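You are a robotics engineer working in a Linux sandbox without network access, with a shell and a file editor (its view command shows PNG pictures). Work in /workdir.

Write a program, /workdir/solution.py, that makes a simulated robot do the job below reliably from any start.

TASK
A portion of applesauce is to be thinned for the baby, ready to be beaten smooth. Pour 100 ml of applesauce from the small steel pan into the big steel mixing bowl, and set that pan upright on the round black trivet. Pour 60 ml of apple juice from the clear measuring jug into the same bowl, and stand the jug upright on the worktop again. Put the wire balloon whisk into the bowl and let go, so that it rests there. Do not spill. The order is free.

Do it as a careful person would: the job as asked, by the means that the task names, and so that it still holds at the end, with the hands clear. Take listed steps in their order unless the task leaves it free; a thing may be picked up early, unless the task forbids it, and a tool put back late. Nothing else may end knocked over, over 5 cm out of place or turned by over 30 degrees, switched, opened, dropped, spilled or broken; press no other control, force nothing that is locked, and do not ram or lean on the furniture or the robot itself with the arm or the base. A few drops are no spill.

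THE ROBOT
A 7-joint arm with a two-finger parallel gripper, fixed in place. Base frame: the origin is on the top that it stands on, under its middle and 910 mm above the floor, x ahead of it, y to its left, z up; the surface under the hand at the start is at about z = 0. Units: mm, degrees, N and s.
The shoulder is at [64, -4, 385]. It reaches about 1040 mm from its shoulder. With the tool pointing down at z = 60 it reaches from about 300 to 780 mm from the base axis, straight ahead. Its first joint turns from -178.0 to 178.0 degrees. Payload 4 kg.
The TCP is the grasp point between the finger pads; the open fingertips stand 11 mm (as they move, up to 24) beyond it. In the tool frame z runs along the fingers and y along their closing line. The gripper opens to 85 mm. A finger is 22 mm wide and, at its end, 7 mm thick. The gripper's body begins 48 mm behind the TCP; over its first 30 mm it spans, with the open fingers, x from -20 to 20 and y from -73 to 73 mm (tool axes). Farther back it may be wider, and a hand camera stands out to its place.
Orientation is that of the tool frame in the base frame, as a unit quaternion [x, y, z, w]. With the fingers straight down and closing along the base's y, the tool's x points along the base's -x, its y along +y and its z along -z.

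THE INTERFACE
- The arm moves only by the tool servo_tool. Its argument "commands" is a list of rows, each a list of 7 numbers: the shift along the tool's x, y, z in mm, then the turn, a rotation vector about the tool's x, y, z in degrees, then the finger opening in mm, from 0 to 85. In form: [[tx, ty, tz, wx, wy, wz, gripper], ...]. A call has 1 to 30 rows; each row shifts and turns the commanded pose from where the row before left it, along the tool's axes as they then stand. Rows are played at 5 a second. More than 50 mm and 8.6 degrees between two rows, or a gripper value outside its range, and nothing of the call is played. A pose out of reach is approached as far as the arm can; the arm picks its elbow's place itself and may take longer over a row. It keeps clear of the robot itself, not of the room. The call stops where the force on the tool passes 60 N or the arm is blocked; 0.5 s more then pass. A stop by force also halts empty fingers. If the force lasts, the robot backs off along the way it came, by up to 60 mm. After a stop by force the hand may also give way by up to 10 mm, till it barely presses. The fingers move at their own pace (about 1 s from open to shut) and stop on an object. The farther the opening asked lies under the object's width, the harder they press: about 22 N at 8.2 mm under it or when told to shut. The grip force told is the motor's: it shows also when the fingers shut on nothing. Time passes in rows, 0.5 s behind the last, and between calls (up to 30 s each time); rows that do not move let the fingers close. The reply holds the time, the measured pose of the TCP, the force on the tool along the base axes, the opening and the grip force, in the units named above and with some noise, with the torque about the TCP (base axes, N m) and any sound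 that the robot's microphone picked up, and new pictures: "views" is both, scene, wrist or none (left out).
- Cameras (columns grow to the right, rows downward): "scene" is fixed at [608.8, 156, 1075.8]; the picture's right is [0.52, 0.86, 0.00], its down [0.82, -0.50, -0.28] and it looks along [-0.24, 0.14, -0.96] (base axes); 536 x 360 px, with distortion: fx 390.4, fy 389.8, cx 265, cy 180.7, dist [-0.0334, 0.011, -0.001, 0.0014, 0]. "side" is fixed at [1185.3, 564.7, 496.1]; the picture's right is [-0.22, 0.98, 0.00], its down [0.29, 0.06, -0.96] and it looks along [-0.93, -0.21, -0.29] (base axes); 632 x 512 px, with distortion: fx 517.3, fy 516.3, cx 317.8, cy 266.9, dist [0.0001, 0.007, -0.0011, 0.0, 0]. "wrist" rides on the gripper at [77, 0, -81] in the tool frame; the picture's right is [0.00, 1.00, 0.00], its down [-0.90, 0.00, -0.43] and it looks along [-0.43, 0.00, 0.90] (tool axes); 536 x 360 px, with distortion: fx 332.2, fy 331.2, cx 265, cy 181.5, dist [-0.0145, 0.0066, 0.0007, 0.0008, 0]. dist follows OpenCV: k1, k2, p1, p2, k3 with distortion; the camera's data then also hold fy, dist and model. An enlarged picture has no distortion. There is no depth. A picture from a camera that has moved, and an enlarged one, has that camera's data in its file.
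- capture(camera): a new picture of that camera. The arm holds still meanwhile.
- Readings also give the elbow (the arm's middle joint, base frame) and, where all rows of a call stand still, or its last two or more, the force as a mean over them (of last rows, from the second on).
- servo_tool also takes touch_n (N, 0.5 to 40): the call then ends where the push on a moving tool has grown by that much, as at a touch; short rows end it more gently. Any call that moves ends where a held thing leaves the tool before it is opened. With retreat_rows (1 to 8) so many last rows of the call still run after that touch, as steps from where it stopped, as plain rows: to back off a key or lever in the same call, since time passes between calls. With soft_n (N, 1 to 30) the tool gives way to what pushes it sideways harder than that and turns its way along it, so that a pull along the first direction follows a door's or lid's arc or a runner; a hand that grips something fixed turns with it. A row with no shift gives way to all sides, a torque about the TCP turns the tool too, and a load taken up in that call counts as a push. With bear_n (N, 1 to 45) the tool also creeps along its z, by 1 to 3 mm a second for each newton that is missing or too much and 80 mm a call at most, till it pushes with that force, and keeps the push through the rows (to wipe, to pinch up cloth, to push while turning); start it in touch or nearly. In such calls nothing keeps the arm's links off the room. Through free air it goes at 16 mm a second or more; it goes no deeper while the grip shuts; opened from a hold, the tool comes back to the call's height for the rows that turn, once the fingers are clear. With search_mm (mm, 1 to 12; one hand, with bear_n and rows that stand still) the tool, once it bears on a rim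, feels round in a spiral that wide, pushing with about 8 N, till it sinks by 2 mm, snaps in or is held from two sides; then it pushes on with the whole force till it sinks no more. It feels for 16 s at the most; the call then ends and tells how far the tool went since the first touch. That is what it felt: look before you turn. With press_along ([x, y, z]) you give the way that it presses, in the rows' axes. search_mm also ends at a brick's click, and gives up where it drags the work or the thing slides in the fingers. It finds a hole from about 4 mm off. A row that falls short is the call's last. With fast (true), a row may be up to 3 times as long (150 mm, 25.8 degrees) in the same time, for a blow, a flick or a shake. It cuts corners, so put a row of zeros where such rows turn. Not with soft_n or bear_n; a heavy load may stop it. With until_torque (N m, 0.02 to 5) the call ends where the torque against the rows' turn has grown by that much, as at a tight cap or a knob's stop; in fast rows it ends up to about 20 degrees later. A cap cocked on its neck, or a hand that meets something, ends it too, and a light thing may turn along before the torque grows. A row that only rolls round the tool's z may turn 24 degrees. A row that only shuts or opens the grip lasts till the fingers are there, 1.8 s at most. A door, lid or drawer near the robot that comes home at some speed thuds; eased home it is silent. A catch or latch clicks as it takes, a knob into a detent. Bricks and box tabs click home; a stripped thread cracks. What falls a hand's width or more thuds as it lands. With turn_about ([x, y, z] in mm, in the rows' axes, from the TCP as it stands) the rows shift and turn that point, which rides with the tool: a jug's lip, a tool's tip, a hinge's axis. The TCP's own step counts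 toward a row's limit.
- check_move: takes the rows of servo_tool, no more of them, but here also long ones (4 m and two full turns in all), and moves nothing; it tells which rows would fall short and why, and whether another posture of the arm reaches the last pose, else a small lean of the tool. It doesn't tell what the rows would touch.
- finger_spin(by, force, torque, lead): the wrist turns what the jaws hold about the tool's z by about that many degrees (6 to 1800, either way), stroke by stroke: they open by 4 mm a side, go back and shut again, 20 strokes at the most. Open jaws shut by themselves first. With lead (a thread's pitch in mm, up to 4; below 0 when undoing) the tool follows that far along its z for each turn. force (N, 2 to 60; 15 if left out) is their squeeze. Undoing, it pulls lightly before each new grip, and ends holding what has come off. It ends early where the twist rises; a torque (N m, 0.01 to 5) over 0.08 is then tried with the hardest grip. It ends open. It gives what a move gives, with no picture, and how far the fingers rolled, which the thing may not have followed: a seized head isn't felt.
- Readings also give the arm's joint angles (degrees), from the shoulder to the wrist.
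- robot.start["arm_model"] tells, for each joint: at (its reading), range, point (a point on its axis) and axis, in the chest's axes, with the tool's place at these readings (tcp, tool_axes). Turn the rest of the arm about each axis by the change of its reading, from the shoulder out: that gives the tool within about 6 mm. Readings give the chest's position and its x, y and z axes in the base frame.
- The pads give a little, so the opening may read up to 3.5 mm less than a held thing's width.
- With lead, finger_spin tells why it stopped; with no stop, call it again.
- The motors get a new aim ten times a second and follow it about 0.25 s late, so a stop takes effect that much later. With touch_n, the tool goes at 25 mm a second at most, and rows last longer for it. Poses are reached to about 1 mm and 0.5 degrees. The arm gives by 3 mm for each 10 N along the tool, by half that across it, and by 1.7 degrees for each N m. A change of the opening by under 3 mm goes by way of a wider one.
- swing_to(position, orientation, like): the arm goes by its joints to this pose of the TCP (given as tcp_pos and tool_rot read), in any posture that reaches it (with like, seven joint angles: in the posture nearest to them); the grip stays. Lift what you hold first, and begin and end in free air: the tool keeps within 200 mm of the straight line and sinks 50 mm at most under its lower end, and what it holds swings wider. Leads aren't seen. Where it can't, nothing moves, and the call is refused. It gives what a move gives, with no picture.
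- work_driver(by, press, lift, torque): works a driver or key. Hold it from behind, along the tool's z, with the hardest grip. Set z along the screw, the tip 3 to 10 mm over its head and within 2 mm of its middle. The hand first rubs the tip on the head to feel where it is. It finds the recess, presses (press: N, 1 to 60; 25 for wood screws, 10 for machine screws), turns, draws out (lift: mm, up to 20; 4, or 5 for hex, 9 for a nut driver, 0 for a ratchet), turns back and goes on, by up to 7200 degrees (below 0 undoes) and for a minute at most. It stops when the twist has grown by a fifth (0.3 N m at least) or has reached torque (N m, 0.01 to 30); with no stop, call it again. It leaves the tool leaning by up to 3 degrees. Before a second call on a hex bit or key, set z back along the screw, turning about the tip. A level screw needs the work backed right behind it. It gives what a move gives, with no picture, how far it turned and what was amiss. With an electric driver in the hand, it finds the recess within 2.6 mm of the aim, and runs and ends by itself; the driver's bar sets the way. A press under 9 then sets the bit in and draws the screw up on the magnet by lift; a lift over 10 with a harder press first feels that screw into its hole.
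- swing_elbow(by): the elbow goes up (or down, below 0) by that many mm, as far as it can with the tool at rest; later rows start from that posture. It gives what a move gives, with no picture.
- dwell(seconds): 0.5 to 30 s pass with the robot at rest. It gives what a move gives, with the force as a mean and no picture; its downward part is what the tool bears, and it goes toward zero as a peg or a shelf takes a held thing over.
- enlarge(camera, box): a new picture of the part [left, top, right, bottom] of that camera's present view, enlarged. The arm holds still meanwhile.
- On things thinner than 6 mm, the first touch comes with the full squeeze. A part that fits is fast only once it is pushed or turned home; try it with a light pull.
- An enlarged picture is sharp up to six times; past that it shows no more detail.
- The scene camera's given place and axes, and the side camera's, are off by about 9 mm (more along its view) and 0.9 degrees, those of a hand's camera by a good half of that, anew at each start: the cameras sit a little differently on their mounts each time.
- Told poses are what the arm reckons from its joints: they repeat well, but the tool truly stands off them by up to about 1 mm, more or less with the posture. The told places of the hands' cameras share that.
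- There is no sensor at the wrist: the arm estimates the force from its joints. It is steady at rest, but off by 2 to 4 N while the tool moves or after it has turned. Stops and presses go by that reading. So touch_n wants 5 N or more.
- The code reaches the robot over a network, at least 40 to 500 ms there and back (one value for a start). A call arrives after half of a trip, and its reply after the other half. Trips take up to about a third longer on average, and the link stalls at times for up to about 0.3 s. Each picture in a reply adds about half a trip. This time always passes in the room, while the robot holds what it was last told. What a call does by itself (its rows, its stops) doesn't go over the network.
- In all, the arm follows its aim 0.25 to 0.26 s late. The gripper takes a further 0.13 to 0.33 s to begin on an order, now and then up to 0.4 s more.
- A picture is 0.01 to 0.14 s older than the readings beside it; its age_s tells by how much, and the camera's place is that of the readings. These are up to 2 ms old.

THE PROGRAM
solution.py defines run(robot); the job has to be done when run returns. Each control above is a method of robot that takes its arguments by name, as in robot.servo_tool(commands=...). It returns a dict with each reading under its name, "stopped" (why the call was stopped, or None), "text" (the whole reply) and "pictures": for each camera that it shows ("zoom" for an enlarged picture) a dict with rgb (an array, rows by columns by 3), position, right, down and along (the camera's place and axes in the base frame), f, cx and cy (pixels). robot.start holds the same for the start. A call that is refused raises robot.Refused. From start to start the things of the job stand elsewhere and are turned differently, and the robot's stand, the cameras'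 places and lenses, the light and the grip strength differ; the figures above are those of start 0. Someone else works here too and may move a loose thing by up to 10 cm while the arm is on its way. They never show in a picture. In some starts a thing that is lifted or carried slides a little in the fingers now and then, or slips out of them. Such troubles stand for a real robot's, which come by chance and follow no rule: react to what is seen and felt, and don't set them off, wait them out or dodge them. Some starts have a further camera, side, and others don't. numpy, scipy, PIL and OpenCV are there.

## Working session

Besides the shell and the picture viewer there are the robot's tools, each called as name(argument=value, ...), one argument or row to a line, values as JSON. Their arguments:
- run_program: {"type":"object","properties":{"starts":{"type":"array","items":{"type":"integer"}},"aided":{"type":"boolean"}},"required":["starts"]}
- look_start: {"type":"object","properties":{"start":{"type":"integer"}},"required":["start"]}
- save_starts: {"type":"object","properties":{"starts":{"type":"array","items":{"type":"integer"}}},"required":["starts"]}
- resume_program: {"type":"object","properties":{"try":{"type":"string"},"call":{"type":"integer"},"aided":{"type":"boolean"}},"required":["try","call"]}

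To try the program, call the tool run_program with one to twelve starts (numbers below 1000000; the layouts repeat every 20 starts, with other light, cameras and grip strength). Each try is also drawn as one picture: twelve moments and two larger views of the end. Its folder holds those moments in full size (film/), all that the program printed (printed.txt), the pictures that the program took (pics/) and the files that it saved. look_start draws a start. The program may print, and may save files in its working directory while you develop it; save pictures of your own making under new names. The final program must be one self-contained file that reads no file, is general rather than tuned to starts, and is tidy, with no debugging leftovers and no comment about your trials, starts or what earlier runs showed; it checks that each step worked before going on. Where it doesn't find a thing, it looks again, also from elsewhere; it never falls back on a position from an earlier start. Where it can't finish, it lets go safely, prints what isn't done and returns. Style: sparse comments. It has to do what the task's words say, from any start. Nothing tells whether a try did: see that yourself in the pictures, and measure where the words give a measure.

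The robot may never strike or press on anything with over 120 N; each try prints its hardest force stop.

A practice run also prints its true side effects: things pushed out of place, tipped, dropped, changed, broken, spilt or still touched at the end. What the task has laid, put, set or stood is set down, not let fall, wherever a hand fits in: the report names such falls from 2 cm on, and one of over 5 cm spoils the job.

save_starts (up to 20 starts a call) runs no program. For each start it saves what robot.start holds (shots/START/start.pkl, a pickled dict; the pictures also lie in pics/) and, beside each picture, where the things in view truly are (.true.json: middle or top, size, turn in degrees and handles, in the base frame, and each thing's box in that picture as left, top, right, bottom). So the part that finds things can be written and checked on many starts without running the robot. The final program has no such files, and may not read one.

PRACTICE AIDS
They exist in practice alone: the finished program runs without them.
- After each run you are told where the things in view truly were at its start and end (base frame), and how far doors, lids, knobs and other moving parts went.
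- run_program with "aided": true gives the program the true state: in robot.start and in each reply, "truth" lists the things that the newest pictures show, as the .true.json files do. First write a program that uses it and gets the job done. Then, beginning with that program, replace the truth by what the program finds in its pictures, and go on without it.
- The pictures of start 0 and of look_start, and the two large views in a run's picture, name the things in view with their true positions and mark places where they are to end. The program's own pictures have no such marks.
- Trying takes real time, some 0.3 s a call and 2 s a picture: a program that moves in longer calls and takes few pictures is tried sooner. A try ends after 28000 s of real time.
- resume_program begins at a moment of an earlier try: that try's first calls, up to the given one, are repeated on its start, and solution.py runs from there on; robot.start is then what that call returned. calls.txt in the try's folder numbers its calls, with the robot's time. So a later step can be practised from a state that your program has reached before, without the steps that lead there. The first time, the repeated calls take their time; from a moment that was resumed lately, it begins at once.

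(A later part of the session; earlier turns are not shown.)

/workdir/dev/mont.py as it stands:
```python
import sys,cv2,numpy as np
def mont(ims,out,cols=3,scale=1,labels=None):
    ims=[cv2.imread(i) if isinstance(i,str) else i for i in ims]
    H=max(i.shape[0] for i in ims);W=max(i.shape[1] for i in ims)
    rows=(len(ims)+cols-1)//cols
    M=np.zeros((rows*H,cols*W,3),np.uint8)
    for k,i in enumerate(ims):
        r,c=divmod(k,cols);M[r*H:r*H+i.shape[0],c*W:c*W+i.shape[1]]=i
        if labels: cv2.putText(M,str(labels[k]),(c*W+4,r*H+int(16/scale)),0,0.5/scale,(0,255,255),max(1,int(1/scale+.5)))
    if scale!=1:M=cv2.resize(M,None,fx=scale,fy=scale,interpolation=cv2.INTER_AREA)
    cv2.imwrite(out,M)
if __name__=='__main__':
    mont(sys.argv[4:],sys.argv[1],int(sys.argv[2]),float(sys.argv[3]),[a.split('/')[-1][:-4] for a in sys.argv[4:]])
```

```bash
cd /workdir; cat src/e_sight.py
```

```text
# ---------------------------------------------------------------- looking

class Sight:
    """Keeps track of where the things are."""
    SWEEP = (45, 0, 80, -40)

    def __init__(self, robot, arm):
        self.robot, self.arm = robot, arm
        self.mounts = {"wrist": np.eye(4), "scene": np.eye(4)}
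        self.camera = inv(arm.tool) @ View(robot.start["pictures"]["wrist"]).told
        self.places = {}
        self.scene_calibrated = False

    def posts(self, *but):
        rows = [(*apply(T, (x, 0, top)), radius, low) for thing, T in self.places.items() if thing not in but
                for x, radius, low, top in thing.posts]
        return np.array(rows + [np.zeros(5)])

    def wrist_view(self, pic):
        view, half = View(pic, self.mounts["wrist"]), self.arm.gap / 2
        tip = np.interp(half, (0, 20, 42.5), (26, 24, 13))
        for side in (1, -1):
            for wide, ys, zs in ((12, (half - 1, half + 12), (tip, tip - 40)), (15, (half, half + 32), (tip - 40, -45))):
                view.hide(apply(self.arm.tool, [(x, side * y, z) for x in (-wide, wide) for y in ys for z in zs]))
        return view

    def look(self):
        return self.wrist_view(self.arm.play([self.arm.pose], views="wrist")["pictures"]["wrist"])

    def overview(self):
        return View(self.robot.capture(camera="scene")["pictures"]["scene"], self.mounts["scene"])

    def closer(self, view, points):
        uv = view.project(points)
        box = np.r_[(uv.min(0) - 12).clip(0, view.size - 40), (uv.max(0) + 12).clip(40, view.size)]
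        return self.wrist_view(self.robot.enlarge(camera="wrist", box=box.tolist())["pictures"]["zoom"])

    def aim(self, point, elevation, distance, side=0, roll=None):
        """Point the hand's camera at a place, as nearly in the wanted way as the arm allows."""
        arm, routes, dislike = self.arm, [], []
        rolls = range(-150, 151, 50) if roll is None else (roll, roll - 30, roll + 30)
        for steeper, aside, spin in product((0, 12, -12, 24, -24), (0, -25, 25), rolls):
            camera = (shift(*point) @ turn(Z, heading(point - arm.base) + side + aside)
                      @ turn(Y, 90 + elevation + steeper) @ turn(Z, -90 - spin) @ shift(z=-distance))
            tool = raised(camera @ inv(self.camera), 240)
            routes.append([arm.upright(tool), tool])
            dislike.append(abs(steeper) / 8 + abs(aside) / 60 + abs(spin_between(arm.tool, tool)) / 300)
        best = routes[arm.choose(routes, self.posts(), dislike)]
        arm.swing(arm.follow([best], self.posts())[1][0])
        if arm.opening < 85:
            arm.fingers(85)

    def in_overview(self, thing, view):
        found = locate(thing, view, self.arm.base + (350, 250, 0), 650)
        return [T for T, fit in found if fit > 0.7 * thing.sure and T[0, 3] > 0
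                and 200 < np.linalg.norm(T[:3, 3] - self.arm.base) < 1000]

    def guesses(self, thing):
        if thing in self.places:
            yield self.places[thing], 0
        for k, bearing in enumerate(self.SWEEP):
            side = (20, -20)[k % 2]
            yield from ((T, side) for T in self.in_overview(thing, self.overview()))
            spot = self.arm.base + 580 * toward(bearing)
            with suppress(Trouble):
                self.aim(spot, 75, 600)
                yield from ((T, side) for T, fit in locate(thing, self.look(), spot, 450, 2) if fit > 0.7 * thing.sure)

    def look_at(self, thing, middle, side):
        """The whisk may lie under the bowl's rim, so it is seen from the far side, with the bowl blanked out."""
        if thing is not Whisk:
            self.aim(middle, thing.elevation, 420, side)
            return self.look()
        bowl = self.places[Bowl]
        self.aim(middle, 74, 350, side + heading(bowl[:3, 3] - middle) - heading(middle - self.arm.base))
        view = self.look()
        view.hide(apply(bowl, ring(Bowl.radius + 8, Bowl.height)))
        return view

    def footing(self, thing, T):
        on_trivet = thing is Pan and np.linalg.norm((T - self.places[Trivet])[:2, 3]) < 70
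        return np.r_[T[:2, 3], Trivet.height * on_trivet]

    def home_in(self, thing, T, side):
        """Look at a likely place, and again wherever the thing shows, till it is seen well and in the middle."""
        for _ in range(3):
            middle = apply(T, thing.middle)
            view = self.look_at(thing, middle, side)
            T, fit = (locate(thing, view, self.footing(thing, T), 150) or [(T, 0)])[0]
            centred = np.linalg.norm(apply(T, thing.middle) - middle) < 45
            if centred and thing is Jug and fit > 0.7 * thing.sure:
                self.aim(apply(T, 110 * Z), 86, 300, side)
                T, fit = settle(thing, [view, self.look()], T)
            if centred and fit > thing.sure:
                self.places[thing] = T
                return view
            if centred or fit < 0.7 * thing.sure:
                break
        raise Trouble(f"the {thing.name} is not there")

    def find(self, thing):
        """Look at a thing from close by, searching for it if it is not where it was last seen."""
        for T, side in self.guesses(thing):
            with suppress(Trouble):
                return self.home_in(thing, T, side)
        raise Lost(f"the {thing.name} was not found")

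    def recheck(self, thing):
        T = thing.recheck(self.look(), self.places[thing])
        if T is None:
            raise Trouble(f"the {thing.name} is no longer where it was")
        self.places[thing] = T
        return T

    def survey(self):
        view = View(self.robot.start["pictures"]["scene"])
        for thing in (Bowl, Trivet, Pan, Jug, Whisk):
            for T in self.in_overview(thing, view)[:1]:
                self.places[thing] = T

    def fit_fingers(self, views):
        """Shift the hand's camera so that the dark, open fingers appear where they should."""
        brightest = np.log(np.max([view.smooth.mean(2) for view in views], 0) + 10)
        shifts = np.stack(np.meshgrid(*[np.arange(-18, 18.1, 1.5)] * 3), -1).reshape(-1, 1, 3)
        view = views[0]
        view.correct(np.eye(4))
        outside, inside = (sample(brightest, view.project(apply(view.told @ inv(self.camera), np.concatenate(finger_outline(grow)))
                                                          - shifts @ view.axes.T)) for grow in (1.5, -1.5))
        self.mounts["wrist"] = shift(*shifts[(outside - inside).clip(-0.7, 0.7).mean(1).argmax(), 0])

    def calibrate_wrist(self):
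        """Fit the hand camera's mount to the fingers and to the trivet as seen from three sides."""
        self.fit_fingers([View(self.robot.start["pictures"]["wrist"])])
        views = [self.find(Trivet)]
        tools, trivet = [self.arm.tool], self.places[Trivet]
        beside = trivet[:3, 3] + 130 * toward(heading(trivet[:3, 3] - self.arm.base) - 90)
        for way in ((trivet[:3, 3], 78, 320, 0, 0), (beside, 72, 520, 0, 110)):
            self.aim(*way)
            views.append(self.look())
            tools.append(self.arm.tool)
        self.fit_fingers(views)
        self.camera[:3, 3] = np.mean([(inv(tool) @ view.told)[:3, 3] for tool, view in zip(tools, views)], 0)
        fingers = [[apply(view.told @ inv(self.camera), c) for c in finger_outline()] for view in views]
        for view in views:
            view.visible[5:-5, 5:-5] = 1

        def model(x):
            for view in views:
                view.correct(nudge(x))
            return [(view, Trivet.curves(view, shift(*x[6:]) @ trivet)) for view in views] + list(zip(views, fingers))

        x, _ = align(model, [6, 6, 6, 0.6, 0.6, 0.6, 10, 10], (12, 8, 5, 3, 2, 2), np.r_[self.mounts["wrist"][:3, 3], np.zeros(5)])
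        parts = model(x)
        if min(support([part]) for part in parts[:3]) < 0.7 or support(parts[3:]) < 0.5:
            raise Trouble("the hand's camera could not be calibrated")
        self.mounts["wrist"], self.places[Trivet] = nudge(x), shift(*x[6:]) @ trivet

    def calibrate_scene(self):
        """Fit the scene camera's mount to the things just seen from close by."""
        view, things = self.overview(), [thing for thing in (Bowl, Trivet, Pan) if thing in self.places]
        offsets = [self.places[thing][:3, 3] - T[:3, 3] for thing in things
                   for T, fit in locate(thing, view, self.places[thing][:3, 3], 60, 1) if fit > thing.sure]

        def model(x):
            view.correct(nudge(x))
            return [(view, thing.curves(view, self.places[thing])) for thing in things]

        starts = [np.r_[offset @ view.axes, 0, 0, 0] for offset in offsets + [np.zeros(3)]]
        x, _ = max((align(model, [20, 20, 20, 0.5, 0.5, 1], (4, 3, 2), start) for start in starts), key=lambda fit: fit[1])
        self.mounts["scene"], self.scene_calibrated = nudge(x), True

    def watch(self, thing):
        """Check on a round thing with both cameras while the hand is full; gives how far it has moved, or None."""
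        views, old = [self.look(), self.overview()], self.places[thing]

        def evidence(T):
            return sum(support([(view, thing.curves(view, T))], 0.8) ** 2 for view in views) ** 0.5

        others = [refine(thing, views, T, (4, 3, 2))[0] for view in views for T, _ in locate(thing, view, old[:3, 3], 140, 2)]
        best = max(others + [old], key=evidence)
        if evidence(best) > max(0.42, evidence(old) + 0.12):
            self.places[thing] = best
            return apart(best, old)[0]
        return 0.0 if evidence(old) > 0.3 else None

    def fit_held(self, curves, views, extra=()):
        """Fit how the held thing has slid and sagged between the pads, and further parameters with the spreads extra.

        curves(view, T, parameters) are its edges at pose T. Gives the pose as seen and the parameters.
        """
        tool, pose = self.arm.tool, self.arm.pose
        spread, best = [4, 1, 4, 1, 6, 1, *extra], (None, 0)

        def placed(x):
            return tool @ nudge(x) @ inv(tool) @ pose

        def model(x, views=views):
            return [(view, curves(view, placed(x), x[6:])) for view in views]

        for slide, sag in product((0, 6, 12), (0, -6, 6, -13, -20)):
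            start = np.r_[-slide * tool[2, :3] * (1, 0, 1), sag * Y, np.zeros(len(extra))]
            x, _ = align(lambda x: model(x, views[:1]), spread, (14, 8, 5), start)
            best = max(best, align(model, spread, (5, 3, 2, 2), x), key=lambda item: item[1])
            if best[1] > 0.75:
                break
        x, fit = best
        if fit < 0.45:
            raise Trouble(f"the {self.arm.held.name} is not seen to sit well in the fingers")
        self.arm.grip = inv(placed(x[:6] * (1, 0, 1, 0, 1, 0))) @ tool
        return placed(x), x[6:]

    def held_pan(self):
        self.fit_held(lambda view, T, _: Pan.curves(view, T), [self.look()])

    def held_jug(self, volume, measure=False):
        """Fit the jug's pose in the fingers from its rim and the juice's edge; a tipped jug's juice can be measured."""
        hollow, pose = Jug.hollow, self.arm.pose
        level = hollow.level(pose[2, :3], volume)
        wall = hollow.shore(pose[2, :3], level)[0]
        centre = (wall.min(0) + wall.max(0)) / 2
        centre += (level - pose[2, :3] @ centre) * pose[2, :3]
        rim, dry_floor = ring(Jug.radius, Jug.height, count=144)[28:-27], ring(47.5, hollow.floor, count=144)[42:-41]

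        def curves(view, T, rise):
            wall, across = hollow.shore(T[2, :3], T[2, :3] @ centre + rise[0])
            return [apply(T, c) for c in [rim, wall] + measure * [dry_floor, across]]

        view = self.look()
        if not measure:
            return self.fit_held(curves, [view], [0.5])
        close = self.closer(view, apply(pose, wall))
        T, rise = self.fit_held(curves, [view, close], [5])
        rises = rise + np.arange(-3, 3, 0.04)
        colours = np.median(sample(close.smooth, close.project([curves(close, T, [r])[-1] for r in rises])), 1)
        change = np.linalg.norm(ndimage.gaussian_filter1d(colours, 3, axis=0, order=1), axis=1)
        outermost = np.flatnonzero((change == ndimage.maximum_filter1d(change, 9)) & (change > 0.5 * change.max()))[-1]
        return hollow.volume(T[2, :3], T[2, :3] @ centre + rises[outermost])

    def sauce_in_bowl(self):
        """The sauce's volume from the width of its pool; None where it lies in an uneven heap."""
        bowl = self.places[Bowl]
        view = self.closer(self.look(), apply(bowl, ring(85, 20)))
        if not view.is_orange(apply(bowl, Bowl.shore(44))):
            return 0.0
        radii = np.arange(40, 90, 0.1)
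        colours = sample(view.smooth, view.project(apply(bowl, [Bowl.shore(radius) for radius in radii])))
        orange = np.maximum.accumulate(colours[::-1] @ (1, 0, -1))[::-1]  # fills in the glints
        edge = radii[ndimage.gaussian_filter1d(orange, 4, axis=0, order=1).argmin(0)]
        circle = least_squares(lambda x: ring(1, 1) @ x - edge, np.median(edge) * Z, loss="cauchy", f_scale=0.3)
        return Bowl.volume(circle.x[2]) if np.median(np.abs(circle.fun)) < 0.42 else None
```

```bash
cd /workdir; head -c 29000 src/f_job.py
```

```text
# ---------------------------------------------------------------- the job

def tipping(vessel, tilt):
    """The vessel tipped toward its spout, with the lip at the origin."""
    return turn(np.cross(Z, unit(vessel.lip * (1, 1, 0))), tilt) @ shift(*-vessel.lip)


def kept_at(vessel, tilt):
    """What the vessel holds, level with its lip, at that tilt."""
    up = tipping(vessel, tilt)[2, :3]
    brink = unit(vessel.lip * (1, 1, 0)) * (vessel.hollow.radius + vessel.hollow.slope * vessel.height) + vessel.height * Z
    return vessel.hollow.volume(up, up @ brink)


def tilt_keeping(vessel, volume):
    return brentq(lambda tilt: kept_at(vessel, tilt) - max(volume, 1), 0, 90)


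class Job:
    CARRY_HEIGHT = 170
    SAUCE_ONSET, SAUCE_PER_DEGREE, SAUCE_PER_BOUT = 38.1, 7.2, 4
    JUICE_REST, JUICE_LEAD = 52, -2.5
    JUICE_SHARES = (5, 12, 22, 35), (0.75, 1.12, 1.08, 0.72)  # by the ml missing: the share of it that a bout aims at

    def __init__(self, robot):
        self.robot = robot
        self.arm = Arm(robot)
        self.sight = Sight(robot, self.arm)
        self.places = self.sight.places
        self.taken_from, self.taken_by = None, None
        self.sauce_in_bowl, self.sauce_tilt = 0.0, self.SAUCE_ONSET
        self.juice_before, self.juice_left, self.lead = None, None, self.JUICE_LEAD

    def approach(self, tool):
        ready = tool @ shift(z=-90)
        return [self.arm.upright(tool), raised(ready, 200), ready, tool]

    @staticmethod
    def retreat(tool):
        back = tool @ shift(z=-70)
        return [back, raised(back, 200)]

    def handling(self, tools):
        return self.approach(tools[0]) + list(tools[1:]) + self.retreat(tools[-1])

    def take(self, thing, grip):
        arm = self.arm
        if not self.sight.scene_calibrated:
            self.sight.calibrate_scene()
        route = self.approach(self.places[thing] @ grip.tool)
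        arm.swing(arm.posture(route[0][None])[0])
        arm.travel(route[1:-1], 35, 8)
        T = self.sight.recheck(thing)
        arm.opening = grip.opening
        arm.move(T @ grip.tool @ shift(z=-55), speed=8)
        T = self.sight.recheck(thing)
        if arm.move(T @ grip.tool, speed=10, touch_n=15)["stopped"]:
            raise Trouble(f"the fingers met something on their way to the {thing.name}")
        arm.fingers(0)
        if not grip.gaps[0] < arm.gap < grip.gaps[1]:
            arm.fingers(grip.opening)
            raise Trouble(f"the fingers missed the {thing.name}")
        arm.held, arm.grip, arm.least_gap = thing, inv(T) @ arm.tool, grip.gaps[0]
        self.taken_from, self.taken_by = T, grip

    def lift(self):
        self.arm.move(shift(z=30) @ self.arm.pose, speed=8)
        self.check_hold()
        self.demand_good_grip()
        self.arm.move(self.hoisted(self.taken_from), speed=14, rate=3)

    def hoisted(self, T):
        """The held thing at carrying height, drawn in as far as the arm needs to get it there."""
        wrist = apply(T @ self.arm.grip, -310 * Z) * (1, 1, 0) - self.arm.base
        return shift(*-unit(wrist) * max(0, np.linalg.norm(wrist) - 665)) @ raised(T, self.CARRY_HEIGHT)

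    def check_hold(self):
        if self.arm.held is Pan:
            self.sight.held_pan()
        elif self.arm.held is Jug:
            self.sight.held_jug(self.juice_left)

    def held_well(self):
        slide, sag = apart(self.arm.grip, self.taken_by.tool)
        return slide < self.taken_by.leeway and sag < 15

    def demand_good_grip(self):
        if not self.held_well():
            raise Trouble(f"the {self.arm.held.name} slid in the fingers")

    def carry(self, *route):
        self.arm.carry(route, self.sight.posts(self.arm.held))

    def set_down(self, T):
        """Lower the held vessel until it bears, which also rights it if it has sagged in the fingers."""
        arm = self.arm
        for _ in range(3):
            arm.move(shift(z=-2) @ T, speed=4, rate=2, touch_n=9)
            if arm.pose[2, 3] < T[2, 3] + 6:
                break
        self.let_go()

    def let_go(self):
        arm = self.arm
        self.places[arm.held] = arm.pose
        arm.held, arm.grip = None, np.eye(4)
        arm.fingers(self.taken_by.opening)
        self.withdraw()

    def withdraw(self):
        arm = self.arm
        if arm.tool[2, 3] < 235:
            back, above = self.retreat(arm.tool)
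            with suppress(Short):
                arm.play(arm.path(arm.tool, back, 15, 8) + arm.path(back, above, 40, 8))
            with suppress(Short):
                arm.move(arm.upright(arm.tool))

    def over_bowl(self, vessel, yaw, tilt):
        """The vessel's pose for pouring; the lip comes down as the foot swings clear of the bowl's rim."""
        x, y, _ = self.places[Bowl][:3, 3]
        ahead = vessel.lip_ahead * unit(vessel.lip * (1, 1, 0))
        return standing(x, y, yaw, np.interp(tilt, *vessel.lip_heights)) @ shift(*ahead) @ tipping(vessel, tilt)

    def tilting(self, vessel, yaw, first, last, rate):
        return [self.over_bowl(vessel, yaw, t) for t in np.linspace(first, last, int(abs(last - first) / rate) + 2)[1:]]

    def bring_to_bowl(self, vessel, most):
        """Carry the vessel upright over the bowl, from a side that lets it tip that far; gives its yaw."""
        yaws = np.arange(-180, 180, 10)
        routes = [[raised(self.over_bowl(vessel, yaw, 0), self.CARRY_HEIGHT)]
                  + [self.over_bowl(vessel, yaw, tilt) for tilt in (0, most / 2, most)] for yaw in yaws]
        cost = self.arm.follow(routes, self.sight.posts(vessel))[0]
        cost = cost + 0.2 * (np.roll(cost, 1) + np.roll(cost, -1)).clip(0, 30)
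        if cost.min() >= Arm.BLOCKED:
            raise Trouble(f"the arm cannot tip the {vessel.name} over the bowl")
        self.carry(routes[cost.argmin()][0])
        return yaws[cost.argmin()]

    def arrive(self, target, bring):
        """Bring the held thing over a target until the target is seen to be still there."""
        for _ in range(4):
            result = bring()
            self.check_hold()
            moved = self.sight.watch(target)
            if moved is None:
                self.carry(raised(self.taken_from, self.CARRY_HEIGHT))
                if self.sight.watch(target) == 0:
                    return bring()
            elif moved < 6:
                return result
        raise Trouble(f"the {target.name} is not seen where it should be")

    # ---- applesauce

    def room_for(self, thing, T):
        x, radius, low, _ = np.transpose(thing.posts)
        side, above = gap_to_posts(apply(T, np.c_[x, 0 * x, low]), self.sight.posts(thing))
        return np.maximum(side - radius[:, None], above).min()

    def swivel(self, angle):
        """The pan's poses as it turns where it stands, edged outward if its handle has to pass the robot's stand."""
        T = self.places[Pan]
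        out = T[:3, 3] - self.arm.base
        turned = np.array([T @ turn(Z, angle * k) for k in np.linspace(0, 1, 12)])
        ends = np.linalg.norm(apply(turned, [222 * X])[:, 0] - self.arm.base, axis=1)
        push = max(0, 255 - ends.min()) * (ends.min() < ends[0] - 1)
        return np.r_[[T], shift(*push * unit(out)) @ turned]

    def turn_pan(self, angle):
        """Turn the pan on the worktop by that angle, or by as much of it as one grip allows."""
        options = [(grip, self.swivel(angle * share)) for share in (1, 0.75, 0.5) for grip in PAN_PINCH]
        routes = [self.handling(way[::2] @ grip.tool) for grip, way in options]
        grip, way = options[self.arm.choose(routes, self.sight.posts(Pan), np.repeat((0, 20, 22), 2))]
        self.take(Pan, grip)
        way = [self.arm.pose, *way[1:]]
        shares = np.linspace(0, 1, int(apart(way[1], way[2])[1] / 3.5) + 2)[1:]
        self.arm.play([T for a, b in zip(way, way[1:]) for T in between(a, b, spin_between(a, b), shares)])
        self.let_go()

    def take_pan(self):
        for _ in range(4):
            self.sight.find(Pan)
            least = min(10, self.room_for(Pan, self.places[Pan]) - 1)
            bearing = heading(self.places[Bowl][:3, 3] - self.arm.base)
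            options, routes = [], []
            for angle in range(-270, 271, 15):
                way = self.swivel(angle)
                if all(self.room_for(Pan, T) > least for T in way):
                    for yaw in (bearing - 75, bearing - 95):
                        onward = [raised(T, self.CARRY_HEIGHT) for T in (way[-1], self.over_bowl(Pan, yaw, 0))]
                        onward += [self.over_bowl(Pan, yaw, tilt) for tilt in (34, 68)]
                        routes.append(self.approach(way[-1] @ PAN_GRIP.tool) + [T @ PAN_GRIP.tool for T in onward])
                        options.append((angle, way))
            dislike = [14 * (angle != 0) + abs(angle) / 25 + apart(way[0], way[-1])[0] / 3 for angle, way in options]
            angle = options[self.arm.choose(routes, self.sight.posts(Pan), dislike)][0]
            if angle == 0:
                self.take(Pan, PAN_GRIP)
                return self.lift()
            self.turn_pan(angle)
        raise Trouble("the pan's handle stays out of reach")

    def sauce_bout(self, yaw, tilt):
        arm = self.arm
        arm.play(arm.path(arm.pose, self.over_bowl(Pan, yaw, 0), 20, 3, grip=arm.grip) + self.tilting(Pan, yaw, 0, 30, 5))
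        self.check_hold()
        self.sauce_tilt, self.sauce_in_bowl = tilt, SAUCE_ML
        arm.play(arm.path(arm.pose, self.over_bowl(Pan, yaw, 30), 20, 3, grip=arm.grip) + self.tilting(Pan, yaw, 30, tilt, 2))
        arm.play([arm.pose] * 20 + self.tilting(Pan, yaw, tilt, 30, 5))
        arm.play(self.tilting(Pan, yaw, 30, 0, 5))

    def measure_sauce(self):
        """A heap cannot be measured; the amount reckoned from the tilt then stands."""
        seen = self.sight.sauce_in_bowl()
        if seen is not None:
            self.sauce_in_bowl = seen
        print(f"applesauce in the bowl: {self.sauce_in_bowl:.0f} ml ({'reckoned' if seen is None else 'measured'})")

    def pour_sauce(self):
        """Pour in bouts, each as much steeper than the last as the missing amount needs."""
        while self.sauce_in_bowl < SAUCE_ML - 6:
            yaw = self.arrive(Bowl, lambda: self.bring_to_bowl(Pan, 68))
            self.demand_good_grip()
            tilt = self.sauce_tilt + (SAUCE_ML - self.sauce_in_bowl - self.SAUCE_PER_BOUT) / self.SAUCE_PER_DEGREE
            if tilt > 68:
                raise Trouble("too little applesauce comes out")
            self.sauce_bout(yaw, tilt)
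            self.arm.move(self.over_bowl(Pan, yaw, 0) @ shift(-45, 80, 10), speed=20, rate=3)
            self.sight.watch(Bowl)
            self.measure_sauce()
            self.check_hold()

    def bring_to_trivet(self):
        x, y, _ = self.places[Trivet][:3, 3]
        poses = [standing(x, y, yaw, Trivet.height) for yaw in range(-180, 180, 8)]
        routes = [[raised(T, self.CARRY_HEIGHT), T] for T in poses]
        jug = self.places.get(Jug, np.eye(4))[:2, 3]
        dislike = [max(0, 400 - np.linalg.norm(apply(T, 220 * X)[:2] - jug)) / 20 for T in poses]
        best = self.arm.choose(routes, self.sight.posts(Pan, Trivet), dislike)
        self.carry(routes[best][0])
        return poses[best]

    def applesauce(self):
        self.sight.find(Bowl)
        if self.sauce_in_bowl:
            self.measure_sauce()
        self.take_pan()
        self.pour_sauce()
        self.arm.move(raised(self.arm.pose, self.CARRY_HEIGHT), speed=20)
        T = self.arrive(Trivet, self.bring_to_trivet)
        self.arm.move(shift(z=40) @ T, speed=22)
        self.check_hold()
        self.set_down(T)
        self.sight.find(Pan)
        self.sight.watch(Trivet)
        if np.linalg.norm((self.places[Pan] - self.places[Trivet])[:2, 3]) > 30:
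            raise Trouble("the pan does not stand in the middle of the trivet")

    # ---- apple juice

    def jug_spots(self):
        """Free places for the jug, among the job's other things and so on the same stretch of worktop."""
        hull = cv2.convexHull(np.float32([T[:2, 3] for T in self.places.values()]))
        jug, bowl = self.places[Jug][:3, 3], self.places[Bowl][:3, 3]
        spots = level_grid(jug, 20, 15).reshape(-1, 3)
        spots = spots[[cv2.pointPolygonTest(hull, (float(x), float(y)), True) > 0 for x, y, _ in spots]]
        room = gap_to_posts(spots, self.sight.posts(Jug))[0].min(1) - Jug.radius
        cost = (np.linalg.norm(spots - bowl, axis=1) + 0.4 * np.linalg.norm(spots - jug, axis=1) + 3 * (45 - room).clip(0)
                + (np.linalg.norm(spots - self.arm.base, axis=1) - 680).clip(0))
        return [spots[k] for k in np.argsort(cost) if room[k] > 15][:1] + [jug]

    def turn_jug(self, spot, wanted):
        """Pinch the jug by its rim and move it, just clear of the worktop, so that its handle comes within reach."""
        T, posts = self.places[Jug], self.sight.posts(Jug)
        now = heading(T[:, 0])
        reach = self.arm.follow([self.approach(T @ grip.tool) for grip in JUG_PINCH], posts)[0]
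        short = wrap(wanted - now)
        angles = [full - np.copysign(less, full) for full in (short, short - np.copysign(360, short))
                  for less in (0, 20, 40, 60, 90, 120) if less <= abs(full) + 20 and abs(full) - less < 170]
        options = []
        for angle in angles:
            way = between(T, standing(*spot[:2], now + angle), angle, np.linspace(0, 1, 11))
            if min(self.room_for(Jug, step) for step in way) >= min(8, self.room_for(Jug, T) - 1):
                options += [(grip, angle, way) for grip, cost in zip(JUG_PINCH, reach) if cost < Arm.BLOCKED]
        if not options:
            return False
        cost, _ = self.arm.follow([self.handling(way[::2] @ grip.tool) for grip, _, way in options], posts)
        cost += [(wrap(now + angle - wanted) / 25) ** 2 + 5 * (1 + grip.tool[2, 2]) for grip, angle, _ in options]
        if cost.min() >= Arm.BLOCKED:
            return False
        grip, angle, way = options[cost.argmin()]
        self.take(Jug, grip)
        self.arm.move(shift(z=14) @ self.arm.pose, speed=5)
        self.arm.move(shift(z=14) @ way[-1], speed=14, rate=5, spin=angle)
        self.set_down(way[-1])
        return True

    def take_jug(self):
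        for attempt in range(5):
            view = self.sight.find(Jug)
            T = self.places[Jug]
            if self.juice_left is None:
                self.juice_left = juice_standing(view, T)
            tool = T @ JUG_GRIP.tool
            cost, _ = self.arm.follow([self.approach(tool) + [shift(z=40) @ tool]], self.sight.posts(Jug))
            if cost[0] < 8 + 8 * attempt:
                self.take(Jug, JUG_GRIP)
                return self.lift()
            if not any(self.turn_jug(spot, heading(self.arm.base - spot)) for spot in self.jug_spots()):
                break
        raise Trouble("the jug's handle stays out of reach")

    def measure_juice(self, yaw):
        """Measure what is left, once it lies still, with the jug tipped a little short of pouring."""
        arm, rest = self.arm, self.over_bowl(Jug, yaw, self.JUICE_REST)
        arm.play(arm.path(arm.pose, rest, 8, 1.5, grip=arm.grip) + [rest] * 12)
        self.juice_left = self.sight.held_jug(self.juice_left, measure=True)
        self.juice_before = self.juice_before or self.juice_left

    def juice_missing(self):
        return JUICE_ML - (self.juice_before or self.juice_left) + self.juice_left

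    def juice_bout(self, yaw):
        """Tip the jug to where it keeps the right amount; lead learns how much further that is than reckoned."""
        arm, rest, missing, before = self.arm, self.JUICE_REST, self.juice_missing(), self.juice_left
        self.juice_left -= missing * np.interp(missing, *self.JUICE_SHARES)
        tilt = tilt_keeping(Jug, self.juice_left) + self.lead
        arm.play(arm.path(arm.pose, self.over_bowl(Jug, yaw, rest), 10, 2, grip=arm.grip)
                 + self.tilting(Jug, yaw, rest, tilt - 6, 2) + self.tilting(Jug, yaw, tilt - 6, tilt, 0.8))
        arm.play([arm.pose] * 15 + self.tilting(Jug, yaw, tilt, rest + 3, 3))
        self.measure_juice(yaw)
        print(f"apple juice in the bowl: {self.juice_before - self.juice_left:.0f} ml")
        lacked = tilt - self.lead - tilt_keeping(Jug, self.juice_left)
        self.lead += 0.25 if before - self.juice_left < 1.5 else np.clip(lacked / 2, -0.4, 0.2)

    def pour_juice(self):
        arm, rest = self.arm, self.JUICE_REST
        yaw = self.arrive(Bowl, lambda: self.bring_to_bowl(Jug, 84))
        arm.play(arm.path(arm.pose, self.over_bowl(Jug, yaw, 0), 20, 3, grip=arm.grip) + self.tilting(Jug, yaw, 0, rest - 15, 4))
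        self.check_hold()
        self.measure_juice(yaw)
        while self.juice_missing() > 4 and self.held_well() and self.lead < 1:
            self.juice_bout(yaw)
        arm.play(arm.path(arm.pose, self.over_bowl(Jug, yaw, rest), 10, 2, grip=arm.grip) + self.tilting(Jug, yaw, rest, 0, 4))
        self.check_hold()

    def apple_juice(self):
        self.sight.find(Bowl)
        self.take_jug()
        if self.juice_missing() > 4:
            self.pour_juice()
        poses = [standing(*spot[:2], yaw) for spot in self.jug_spots() for yaw in range(-180, 180, 12)]
        routes = [[self.hoisted(T), shift(z=40) @ T, T] for T in poses]
        best = self.arm.choose(routes, self.sight.posts(Jug), 30 * (np.arange(len(poses)) // 30))
        self.carry(*routes[best][:2])
        self.check_hold()
        self.set_down(poses[best])
        self.sight.find(Jug)
        if self.juice_missing() > 4:
            raise Trouble("the jug needs a fresh grip")

    # ---- whisk

    def in_bowl(self, yaw):
        """The whisk leaning in the bowl, with its handle on the rim."""
        x, y, _ = self.places[Bowl][:3, 3]
        return standing(x, y, yaw) @ shift(-54, 0, 95) @ turn(Y, 39) @ shift(z=-20)

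    def bring_whisk(self):
        poses = [self.in_bowl(yaw) for yaw in range(-180, 180, 15)]
        routes = [[shift(z=130) @ T, T] for T in poses]
        best = self.arm.choose(routes, self.sight.posts(Whisk, Bowl))
        self.carry(routes[best][0])
        return poses[best]

    def whisk_rests(self):
        view = self.sight.find(Bowl)
        return any(Whisk.contrast(view, self.in_bowl(yaw) @ shift(y=aside)) > 0.15
                   for aside in (0, -12, 12, -24, 24) for yaw in range(0, 360, 3))

    def whisk(self):
        if self.whisk_rests():
            return
        self.sight.find(Whisk)
        T = self.places[Whisk]
        options = [(grip, self.in_bowl(heading(T[:, 0]) + angle)) for grip in WHISK_GRIPS for angle in (-90, -45, 0, 45, 90)]
        routes = [self.approach(T @ grip.tool) + [raised(T, self.CARRY_HEIGHT) @ grip.tool, shift(z=130) @ goal @ grip.tool]
                  for grip, goal in options]
        dislike = [grip.tool[2, 3] / 4 - grip.tool[0, 3] / 40 + 5 * abs(grip.tool[1, 2]) for grip, _ in options]
        self.take(Whisk, options[self.arm.choose(routes, self.sight.posts(Whisk), dislike)][0])
        self.lift()
        T = self.arrive(Bowl, self.bring_whisk)
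        self.arm.move(shift(z=30) @ T, speed=15, rate=3)
        self.arm.move(shift(z=3) @ T, speed=4, touch_n=6)
        self.let_go()
        if not self.whisk_rests():
            raise Trouble("the whisk is not seen in the bowl")

    # ---- the whole

    def put_back(self, anywhere):
        arm = self.arm
        here = standing(*arm.pose[:2, 3], spin_between(np.eye(4), arm.pose), self.taken_from[2, 3])
        if anywhere or apart(arm.pose, here)[0] < 45:
            return self.set_down(here)
        arm.move(raised(here, max(arm.pose[2, 3], self.CARRY_HEIGHT)), speed=20, rate=4)
        self.carry(self.hoisted(self.taken_from), shift(z=50) @ self.taken_from)
        self.set_down(self.taken_from)

    def recover(self):
        """Put back whatever is held, or failing that lower it where it is, and clear the hand."""
        for failures in range(5):
            with suppress(Trouble, self.robot.Refused):
                return self.put_back(anywhere=failures > 2) if self.arm.held else self.withdraw()

    def attempt(self, step, tries=7):
        for _ in range(tries):
            try:
                step()
                return True
            except (Trouble, self.robot.Refused) as trouble:
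                print(f"{step.__name__}: {trouble}")
                self.recover()
                if isinstance(trouble, Lost):
                    break
        return False

    def run(self):
        self.sight.survey()
        ready = self.attempt(self.sight.calibrate_wrist)
        for step, words in ((self.applesauce, "pouring the applesauce and setting its pan on the trivet"),
                            (self.apple_juice, "pouring the apple juice and standing the jug on the worktop"),
                            (self.whisk, "resting the whisk in the bowl")):
            if not (ready and self.attempt(step)):
                print(f"Not done: {words}")


def juice_standing(view, T):
    """The volume of juice in the standing jug, from the height of its edge."""
    def fit(z):
        return support([(view, [apply(T, Jug.hollow.shore(Z, z)[0])])])

    heights = np.arange(13, 80, 0.5)
    return Jug.hollow.volume(Z, heights[ndimage.gaussian_filter1d([fit(z) for z in heights], 3).argmax()])


def run(robot):
    Job(robot).run()
```

```bash
cd /workdir; cat src/z_dev.py; cat build.sh; cat dev/ed.py; cat dev/t38.py; cat dev/t41.py; cat dev/all.sh; cat dev/o.sh
```

```text
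# ================================================================ development only
import sys, pickle, time, traceback
np.set_printoptions(precision=1, suppress=True, linewidth=220)
_NAMES = {Bowl: 'steel mixing bowl', Pan: 'milk pan', Jug: 'measuring jug', Whisk: 'whisk', Trivet: 'trivet'}
_KNOWN = ('time', 'tcp_pos', 'tool_rot', 'ft_force', 'mean force', 'torque', 'finger_gap', 'grip_force', 'joint angles', 'elbow', 'chest position', 'chest axes', "joints allow a turn about the tool's z of")


def tilt_of(T):
    return np.degrees(np.arccos(np.clip(T[2, 2], -1, 1)))


class Spy:
    def __init__(s, robot):
        s.robot, s.start, s.Refused = robot, robot.start, robot.Refused
        s.log = [('start', robot.start)]
        s.n, s.t, s.truth, s.job = 0, 0, {}, None
        s.note(robot.start)

    def note(s, r):
        s.t = r.get('time', s.t)
        for t in r.get('truth', []):
            if 'top' in t:
                t = dict(t, centre=t['top'][:2] + [9])
            old = s.truth.get(t['name'])
            held = s.job and s.job.arm.held and _NAMES[s.job.arm.held] == t['name']
            c = lambda t: np.array(t.get('centre', t.get('top')), float)
            if old and not held and np.linalg.norm(c(t) - c(old)) > 2.5:
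                print(f"    !! #{s.n} t{s.t:.0f} {t['name']} moved {c(old)} {old.get('yaw')} -> {c(t)} {t.get('yaw')} tilt {t.get('tilt')}")
            s.truth[t['name']] = dict(t, at=s.n)

    def __getattr__(s, name):
        def call(**k):
            r = getattr(s.robot, name)(**k)
            s.n += 1
            s.note(r)
            who = '>'.join(f.name for f in traceback.extract_stack() if f.name not in ('call', 'wrapped', 'play', 'run', 'attempt', '<module>', 'main', '<lambda>') and 'run_' not in f.name)
            a = s.job.arm if s.job else None
            s.log.append((who, dict(r, n=s.n, call=name, args=k, grip=a and a.grip.copy(), held=a and a.held and a.held.name,
                                    mounts=s.job and dict(s.job.sight.mounts), places=s.job and {t.name: T for t, T in s.job.places.items()})))
            extra = [l for l in r['text'].split('\n') if l.split(':')[0] not in _KNOWN and 'pics/' not in l and l.strip()]
            if r.get('stopped') or name != 'swing_elbow' and any('heard' in l or 'reach' in l for l in extra):
                print(f"    #{s.n} t{s.t:.0f} {who[-40:]}: {r.get('stopped')} {[l[:110] for l in extra if 'stopped' not in l]} F{r.get('ft_force')}")
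            return r
        return call

    def error(s, thing, T):
        t = s.truth.get(_NAMES[thing])
        if not t:
            return ''
        c = np.array(t.get('centre', t.get('top')), float)
        mid = {Pan: (75.5, -4, 49), Jug: (15, 0, 73), Bowl: (0, 0, 63), Trivet: (0, 0, 9), Whisk: (0, 0, 27)}[thing]
        return (f"err {apply(T, mid) - c} yaw {0 if thing.round else wrap(heading(T[:, 0]) - t['yaw']):.1f} tilt {tilt_of(T):.1f}/{t.get('tilt')}"
                + (f" (old {s.n - t['at']})" if t['at'] != s.n else ''))


def trace(spy, owner, name, tell):
    plain = getattr(owner, name)

    def wrapped(*a, **k):
        t0 = time.process_time()
        out = plain(*a, **k)
        print(f"  #{spy.n} t{spy.t:.0f} cpu{time.process_time() - t0:.1f} {name} {tell(out, *a, **k)} q{spy.job.arm.q.round().astype(int)}", flush=True)
        return out
    setattr(owner, name, wrapped)


def make_job(spy):
    return Job(spy)


def run(robot):
    real, sys.stdout = sys.stdout, open('out.txt', 'w')
    spy = Spy(robot)
    try:
        job = spy.job = make_job(spy)
        S, A = job.sight, job.arm
        trace(spy, S, 'find', lambda o, th, *a, **k: f"{th.name} {spy.error(th, S.places[th])}")
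        trace(spy, S, 'recheck', lambda o, th: f"{th.name} {spy.error(th, S.places[th])}")
        trace(spy, S, 'watch', lambda o, th: f"{th.name} {o} {spy.error(th, S.places[th])}")
        trace(spy, S, 'fit_held', lambda o, *a, **k: f"{o[1]} {spy.error(A.held, A.pose)} gap {A.gap}")
        trace(spy, S, 'calibrate_scene', lambda o: f"{S.mounts['scene'][:3, 3]}")
        trace(spy, S, 'sauce_in_bowl', lambda o, *a: f"{o}")
        trace(spy, job, 'take', lambda o, th, g: f"{th.name} pitch {np.degrees(np.arcsin(-g.tool[2, 2])):.0f} {spy.error(th, A.pose)} gap {A.gap} F {spy.log[-1][1].get('grip_force')}")
        trace(spy, job, 'let_go', lambda o, *a: '')
        trace(spy, job, 'bring_to_bowl', lambda o, *a: f"{o}")
        trace(spy, job, 'whisk_rests', lambda o: f"{o}")
        trace(spy, job, 'measure_juice', lambda o, y: f"before {job.juice_before:.1f} left {job.juice_left:.1f} lead {job.lead:.2f}")
        job.run()
    except Exception:
        traceback.print_exc(file=sys.stdout)
    print('end', spy.n, spy.t)
    sys.stdout.close()
    sys.stdout = real
    pickle.dump(spy.log, open('log.pkl', 'wb'))
    print(''.join(l for l in open('out.txt') if not l.startswith('  '))[-900:])
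#!/bin/sh
cd /workdir; cat src/[a-y]_*.py > solution.py
[ "$1" = final ] || cat src/z_dev.py "$@" >> solution.py
python3 -c "import ast;ast.parse(open('/workdir/solution.py').read())" && wc -l solution.py
def sub(path, old, new, n=1):
    s=open(path).read(); assert s.count(old)==n,(path,old,s.count(old)); open(path,'w').write(s.replace(old,new))
def between(path, first, last, new):
    """replace from the start of first up to (not including) last"""
    s=open(path).read(); assert s.count(first)==1,(first,s.count(first)); i=s.index(first); j=s.index(last,i+1) if last else len(s)
    open(path,'w').write(s[:i]+new+s[j:])
A,B,C,D,E_,F,DEV=['/workdir/src/'+x for x in ('a_head.py','b_shapes.py','c_view.py','d_arm.py','e_sight.py','f_job.py','z_dev.py')]
from sim import *
def try_whisk(st,W):
    r=Fake(st,W); j=Job(r); S=j.sight; S.places.update(W); S.find=lambda th:None; S.scene_calibrated=True
    S.recheck=lambda th:S.places[th]; S.watch=lambda th:0.; j.whisk_rests=lambda:S.places[Whisk][2,3]>50
    try: j.whisk()
    except Trouble as e: return str(e)
    g=j.taken_by.tool; return f"ok x{g[0,3]:.0f} z{g[2,3]:.0f} dir{g[:3,2]}"
if __name__=='__main__':
  rng=np.random.default_rng(int(sys.argv[1]))
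  for k in range(25):
    s=rng.integers(20); st,W=layout(s); b=W[Bowl][:3,3]
    W[Pan]=standing(*W[Trivet][:2,3],-100,18)
    W[Jug]=standing(*(b+[rng.uniform(15,80),rng.uniform(205,228),0])[:2],rng.choice([-48,-60]))
    while True:
        T=shift(*rng.uniform(50,100)*toward(rng.uniform(0,360)))@W[Whisk]@turn(Z,rng.uniform(-8,8))
        if b[0]+125<T[0,3]<500 and np.linalg.norm(apply(T,[(x,0,0) for x in (-140,-100,-60)])[:,None]-apply(W[Jug],[(0,0,0),(50,0,0)]),axis=2).min()>70: break
    W[Whisk]=T
    print(s,(T[:2,3]-b[:2]).round(),(W[Jug][:2,3]-b[:2]).round(),try_whisk(st,W))
from lib import *
import os
def cases(pat):
    for d in sorted(sum([glob.glob('/workdir/runs/'+p) for p in pat.split()],[])):
        run=os.path.basename(d); L=log(run); n=0
        o=[l.split() for l in open(d+'/out.txt') if 'measure_juice' in l]
        for k,(w,r) in enumerate(L):
            if k and 'zoom' in r.get('pictures',{}) and 'measure_juice' in w:
                yield run,n,L[k-1][1],r,float(o[n][7]); n+=1
def replay(r0,r1,v):
    S=sight_at(r0); S.closer=lambda view,p:S.wrist_view(r1['pictures']['zoom']); box={}
    fh=S.fit_held
    def f(curves,views,extra=()):
        T,p=fh(curves,views,extra); box.update(T=T,p=p,curves=curves,views=views); return T,p
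    S.fit_held=f
    return S.held_jug(v,True),box,S
if __name__=='__main__':
    C=list(cases('021* 023*')); pickle.dump(C,open('/tmp/juice.pkl','wb'))
    ims=[]
    for run,n,r0,r1,v in C:
        if run[-4:] in('1005','1004') and n==0:
            V,b,S=replay(r0,r1,150); print(run,V,tilt_of(b['T']))
            row=[overlay(vw,b['curves'](vw,b['T'],b['p']),up=600/vw.size[1]) for vw in b['views']]
            ims.append(np.hstack([cv2.resize(i,(880,600)) for i in row]))
    cv2.imwrite('/tmp/m5.png',np.vstack(ims))
export OMP_NUM_THREADS=1 OPENBLAS_NUM_THREADS=1; cd /workdir/dev
(python3 sim.py 0 1 2 3 4 5 6 7 8 9 > /tmp/a.txt & python3 sim.py 10 11 12 13 14 15 16 17 18 19 > /tmp/b.txt; wait); cat /tmp/a.txt /tmp/b.txt | sed 's/  */ /g' | cut -c1-250
#!/bin/bash
# o.sh run [grep -v pattern]
for d in /workdir/runs/$1; do echo "== $d"; grep -vE "${2:-zzzz}" $d/out.txt | sed -E 's/  */ /g; s/\[ /[/g; s/ cpu[0-9.]*//; s/ tilt 0.0\/0//; s/ yaw 0.0//; s/\. /  /g; s/  */ /g' | { [ -n "$Q" ] && cat || sed -E 's/ q\[.*//'; } | cut -c1-190; done
```

```bash
cd /workdir; cat dev/lib.py; cat dev/sim.py; ls runs | tail -40
```

```text
import glob,pickle,time,sys,json
sys.path.insert(0,'/workdir/dev')
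for _f in sorted(glob.glob('/workdir/src/[a-y]_*.py')): exec(compile(open(_f).read(),_f,'exec'))
from mont import mont
np.set_printoptions(precision=2, suppress=True, linewidth=200)
NAMES={Bowl:'steel mixing bowl',Pan:'milk pan',Jug:'measuring jug',Whisk:'whisk',Trivet:'trivet'}
def tilt_of(T):
    return np.degrees(np.arccos(np.clip(T[2, 2], -1, 1)))


def true_pose(things, th):
    t=[t for t in things if t['name']==NAMES[th]]
    if not t: return None
    t=t[0]; c=t.get('centre',t.get('top'))
    return standing(c[0],c[1],t['yaw'])@shift(*-np.array({Pan:[75.5,-4,0],Jug:[15,0,0]}.get(th,[0,0,0])))
def log(run): return pickle.load(open(f'/workdir/runs/{run}/log.pkl','rb'))
def err(T,G,th):
    return np.r_[T[:2,3]-G[:2,3], 0 if th.round else wrap(heading(T[:,0])-heading(G[:,0]))]
def overlay(v,curves,up=1,col=(0,255,0),im=None):
    if im is None: im=cv2.resize(np.ascontiguousarray(v.rgb[...,::-1]).astype(np.uint8),None,fx=up,fy=up,interpolation=cv2.INTER_CUBIC)
    for c in curves:
        for u in ((v.project(c)+.5)*up-.5):
            if 0<=u[0]<im.shape[1]-1 and 0<=u[1]<im.shape[0]-1: cv2.circle(im,(int(round(u[0])),int(round(u[1]))),1,col,-1)
    return im
def ov(v,th,T,**k): return overlay(v,[apply(T,c) for c in th.outline(apply(inv(T),v.eye))],**k)

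def wview(r,cam='wrist'):
    return View(r['pictures'][cam],r['mounts']['wrist' if cam=='zoom' else cam])
def pics(run,cam='wrist',who=''):
    return [(w,r) for w,r in log(run)[1:] if cam in r.get('pictures',{}) and who in w]
def bgr(r,cam='wrist'): return np.ascontiguousarray(r['pictures'][cam]['rgb'][...,::-1])
class FakeArm:
    def __init__(s,r):
        s.tool=shift(*r['tcp_pos']); s.tool[:3,:3]=Rot.from_quat(r['tool_rot']).as_matrix(); s.gap=r['finger_gap']; s.grip=r['grip'] if r.get('grip') is not None else np.eye(4); s.base=np.array([64,-4,0.])
        s.held={t.name:t for t in NAMES}.get(r.get('held'))
    pose=Arm.pose
def sight_at(r):
    S=Sight.__new__(Sight); S.arm=FakeArm(r); S.mounts=dict(r['mounts']); S.places={t:r['places'][t.name] for t in NAMES if t.name in r['places']}
    if 'wrist' in r.get('pictures',{}): S.look=lambda:S.wrist_view(r['pictures']['wrist'])
    return S
# kinematic stand-in for the robot, with perception replaced by the truth
from lib import *
import io,contextlib
class Fake:
    class Refused(Exception): pass
    def __init__(s,st,W):
        s.start=st; s.ch=Chain(st); s.q=np.array(st['joint angles'],float)[None]; p,R,_,_=s.ch.forward(s.q); s.T=shift(*p[0]); s.T[:3,:3]=R[0]; s.t=0; s.gap=85; s.want=21; s.slack=99; s.Q=[]
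    def rep(s):
        p,R,_,_=s.ch.forward(s.q)
        return {'tcp_pos':p[0],'tool_rot':Rot.from_matrix(R[0]).as_quat(),'joint angles':s.q[0],'finger_gap':s.gap,'grip_force':20,'stopped':None}
    def servo_tool(s,commands,**k):
        for r in commands:
            assert np.linalg.norm(r[:3])<=50 and np.linalg.norm(r[3:6])<=8.6, r
            s.T=s.T@nudge(np.array(r)); s.q,m,_=s.ch.inverse(s.q,s.T[None]); s.gap=r[6] or s.want; s.Q.append(s.q[0])
        s.t+=len(commands)/5+.8
        return s.rep()
    def swing_to(s,position,orientation,like):
        s.q=np.array(like,float)[None]; p,R,_,_=s.ch.forward(s.q); s.T=shift(*p[0]); s.T[:3,:3]=R[0]; s.t+=5
        return s.rep()
def simulate(st,W,verbose=False):
    r=Fake(st,W); j=globals().get('make_job',Job)(r); S=j.sight; notes=[]
    S.survey=lambda:S.places.update(W)
    def find(th): S.look_at(th,apply(S.places[th],th.middle),0); S.places[th]=standing(*S.places[th][:2,3],heading(S.places[th][:,0]),S.footing(th,S.places[th])[2]); th is Jug and S.aim(apply(S.places[th],110*Z),86,300,0)
    S.find=find
    def calibrate_wrist():
        find(Trivet); t=W[Trivet][:3,3]; S.aim(t,78,320,0,0); S.aim(t+130*toward(heading(t-j.arm.base)-90),72,520,0,110)
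    S.calibrate_wrist=calibrate_wrist
    S.calibrate_scene=S.held_pan=lambda *a:None
    class V: hide=lambda *a:None
    S.look=V
    S.watch=lambda th:0.; S.held_jug=lambda v,measure=False:v; S.sauce_in_bowl=lambda:100
    for th in NAMES: th.recheck=staticmethod(lambda v,T:T)
    import lib; lib.juice_standing=lambda v,T:150
    j.whisk_rests=lambda:(find(Bowl),S.places[Whisk][2,3]>50)[1]
    take=j.take
    def take2(th,g):
        r.want=np.mean(g.gaps); take(th,g); notes.append(f"{th.name[0].upper()}{np.degrees(np.arcsin(-g.tool[2,2])):.0f}@{heading(j.arm.pose[:,0]):.0f}"+(str(j.arm.q.round().astype(int)) if verbose else ''))
    j.take=take2
    lg=j.let_go
    def lg2(): notes.append(f"put{j.arm.pose[:2,3].round().astype(int) if j.arm.held is Jug else ''}@{heading(j.arm.pose[:,0]):.0f}"+(str(j.arm.q.round().astype(int)) if verbose else '')); lg()
    j.let_go=lg2
    bb=j.bring_to_bowl
    def bb2(v,m): y=bb(v,m); notes.append(f'pour{y}'); return y
    j.bring_to_bowl=bb2
    o=io.StringIO()
    with contextlib.redirect_stdout(o):
        try: j.run()
        except Trouble as e: print('CRASH',e)
    bad=[l for l in o.getvalue().split('\n') if l and 'in the bowl:' not in l and not l.startswith('Done')]
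    return f"{r.t:.0f}s J3max{np.abs(r.Q)[10:,2].max():.0f} "+' '.join(notes),bad
def layout(s):
    st=pickle.load(open(f'../shots/{s%20}/start.pkl','rb')); tr=json.load(open(f'../shots/{s%20}/pics/000_scene.true.json'))['things']
    return st,{th:true_pose(tr,th) for th in NAMES}
import os
if os.environ.get('X'): exec(open(os.environ['X']).read())
if __name__=='__main__':
    for s in (map(int,sys.argv[1:]) if sys.argv[1:] else range(20)):
        t=time.time(); print(s,*simulate(*layout(s),len(sys.argv) in (2,3,4)),round(time.time()-t))
018_start118
019_start102
019_start110
019_start112
019_start114
019_start117
019_start118
020_start102
020_start105
020_start110
020_start112
020_start114
020_start117
020_start118
021_start120
021_start121
021_start124
021_start126
021_start127
021_start131
021_start133
021_start136
022_start1000
022_start1001
022_start1002
022_start1003
022_start1004
022_start1005
022_start1006
022_start1007
022_start1008
022_start1009
022_start1010
022_start1011
023_start1002
023_start1003
023_start1004
023_start1005
023_start1010
023_start1011
```

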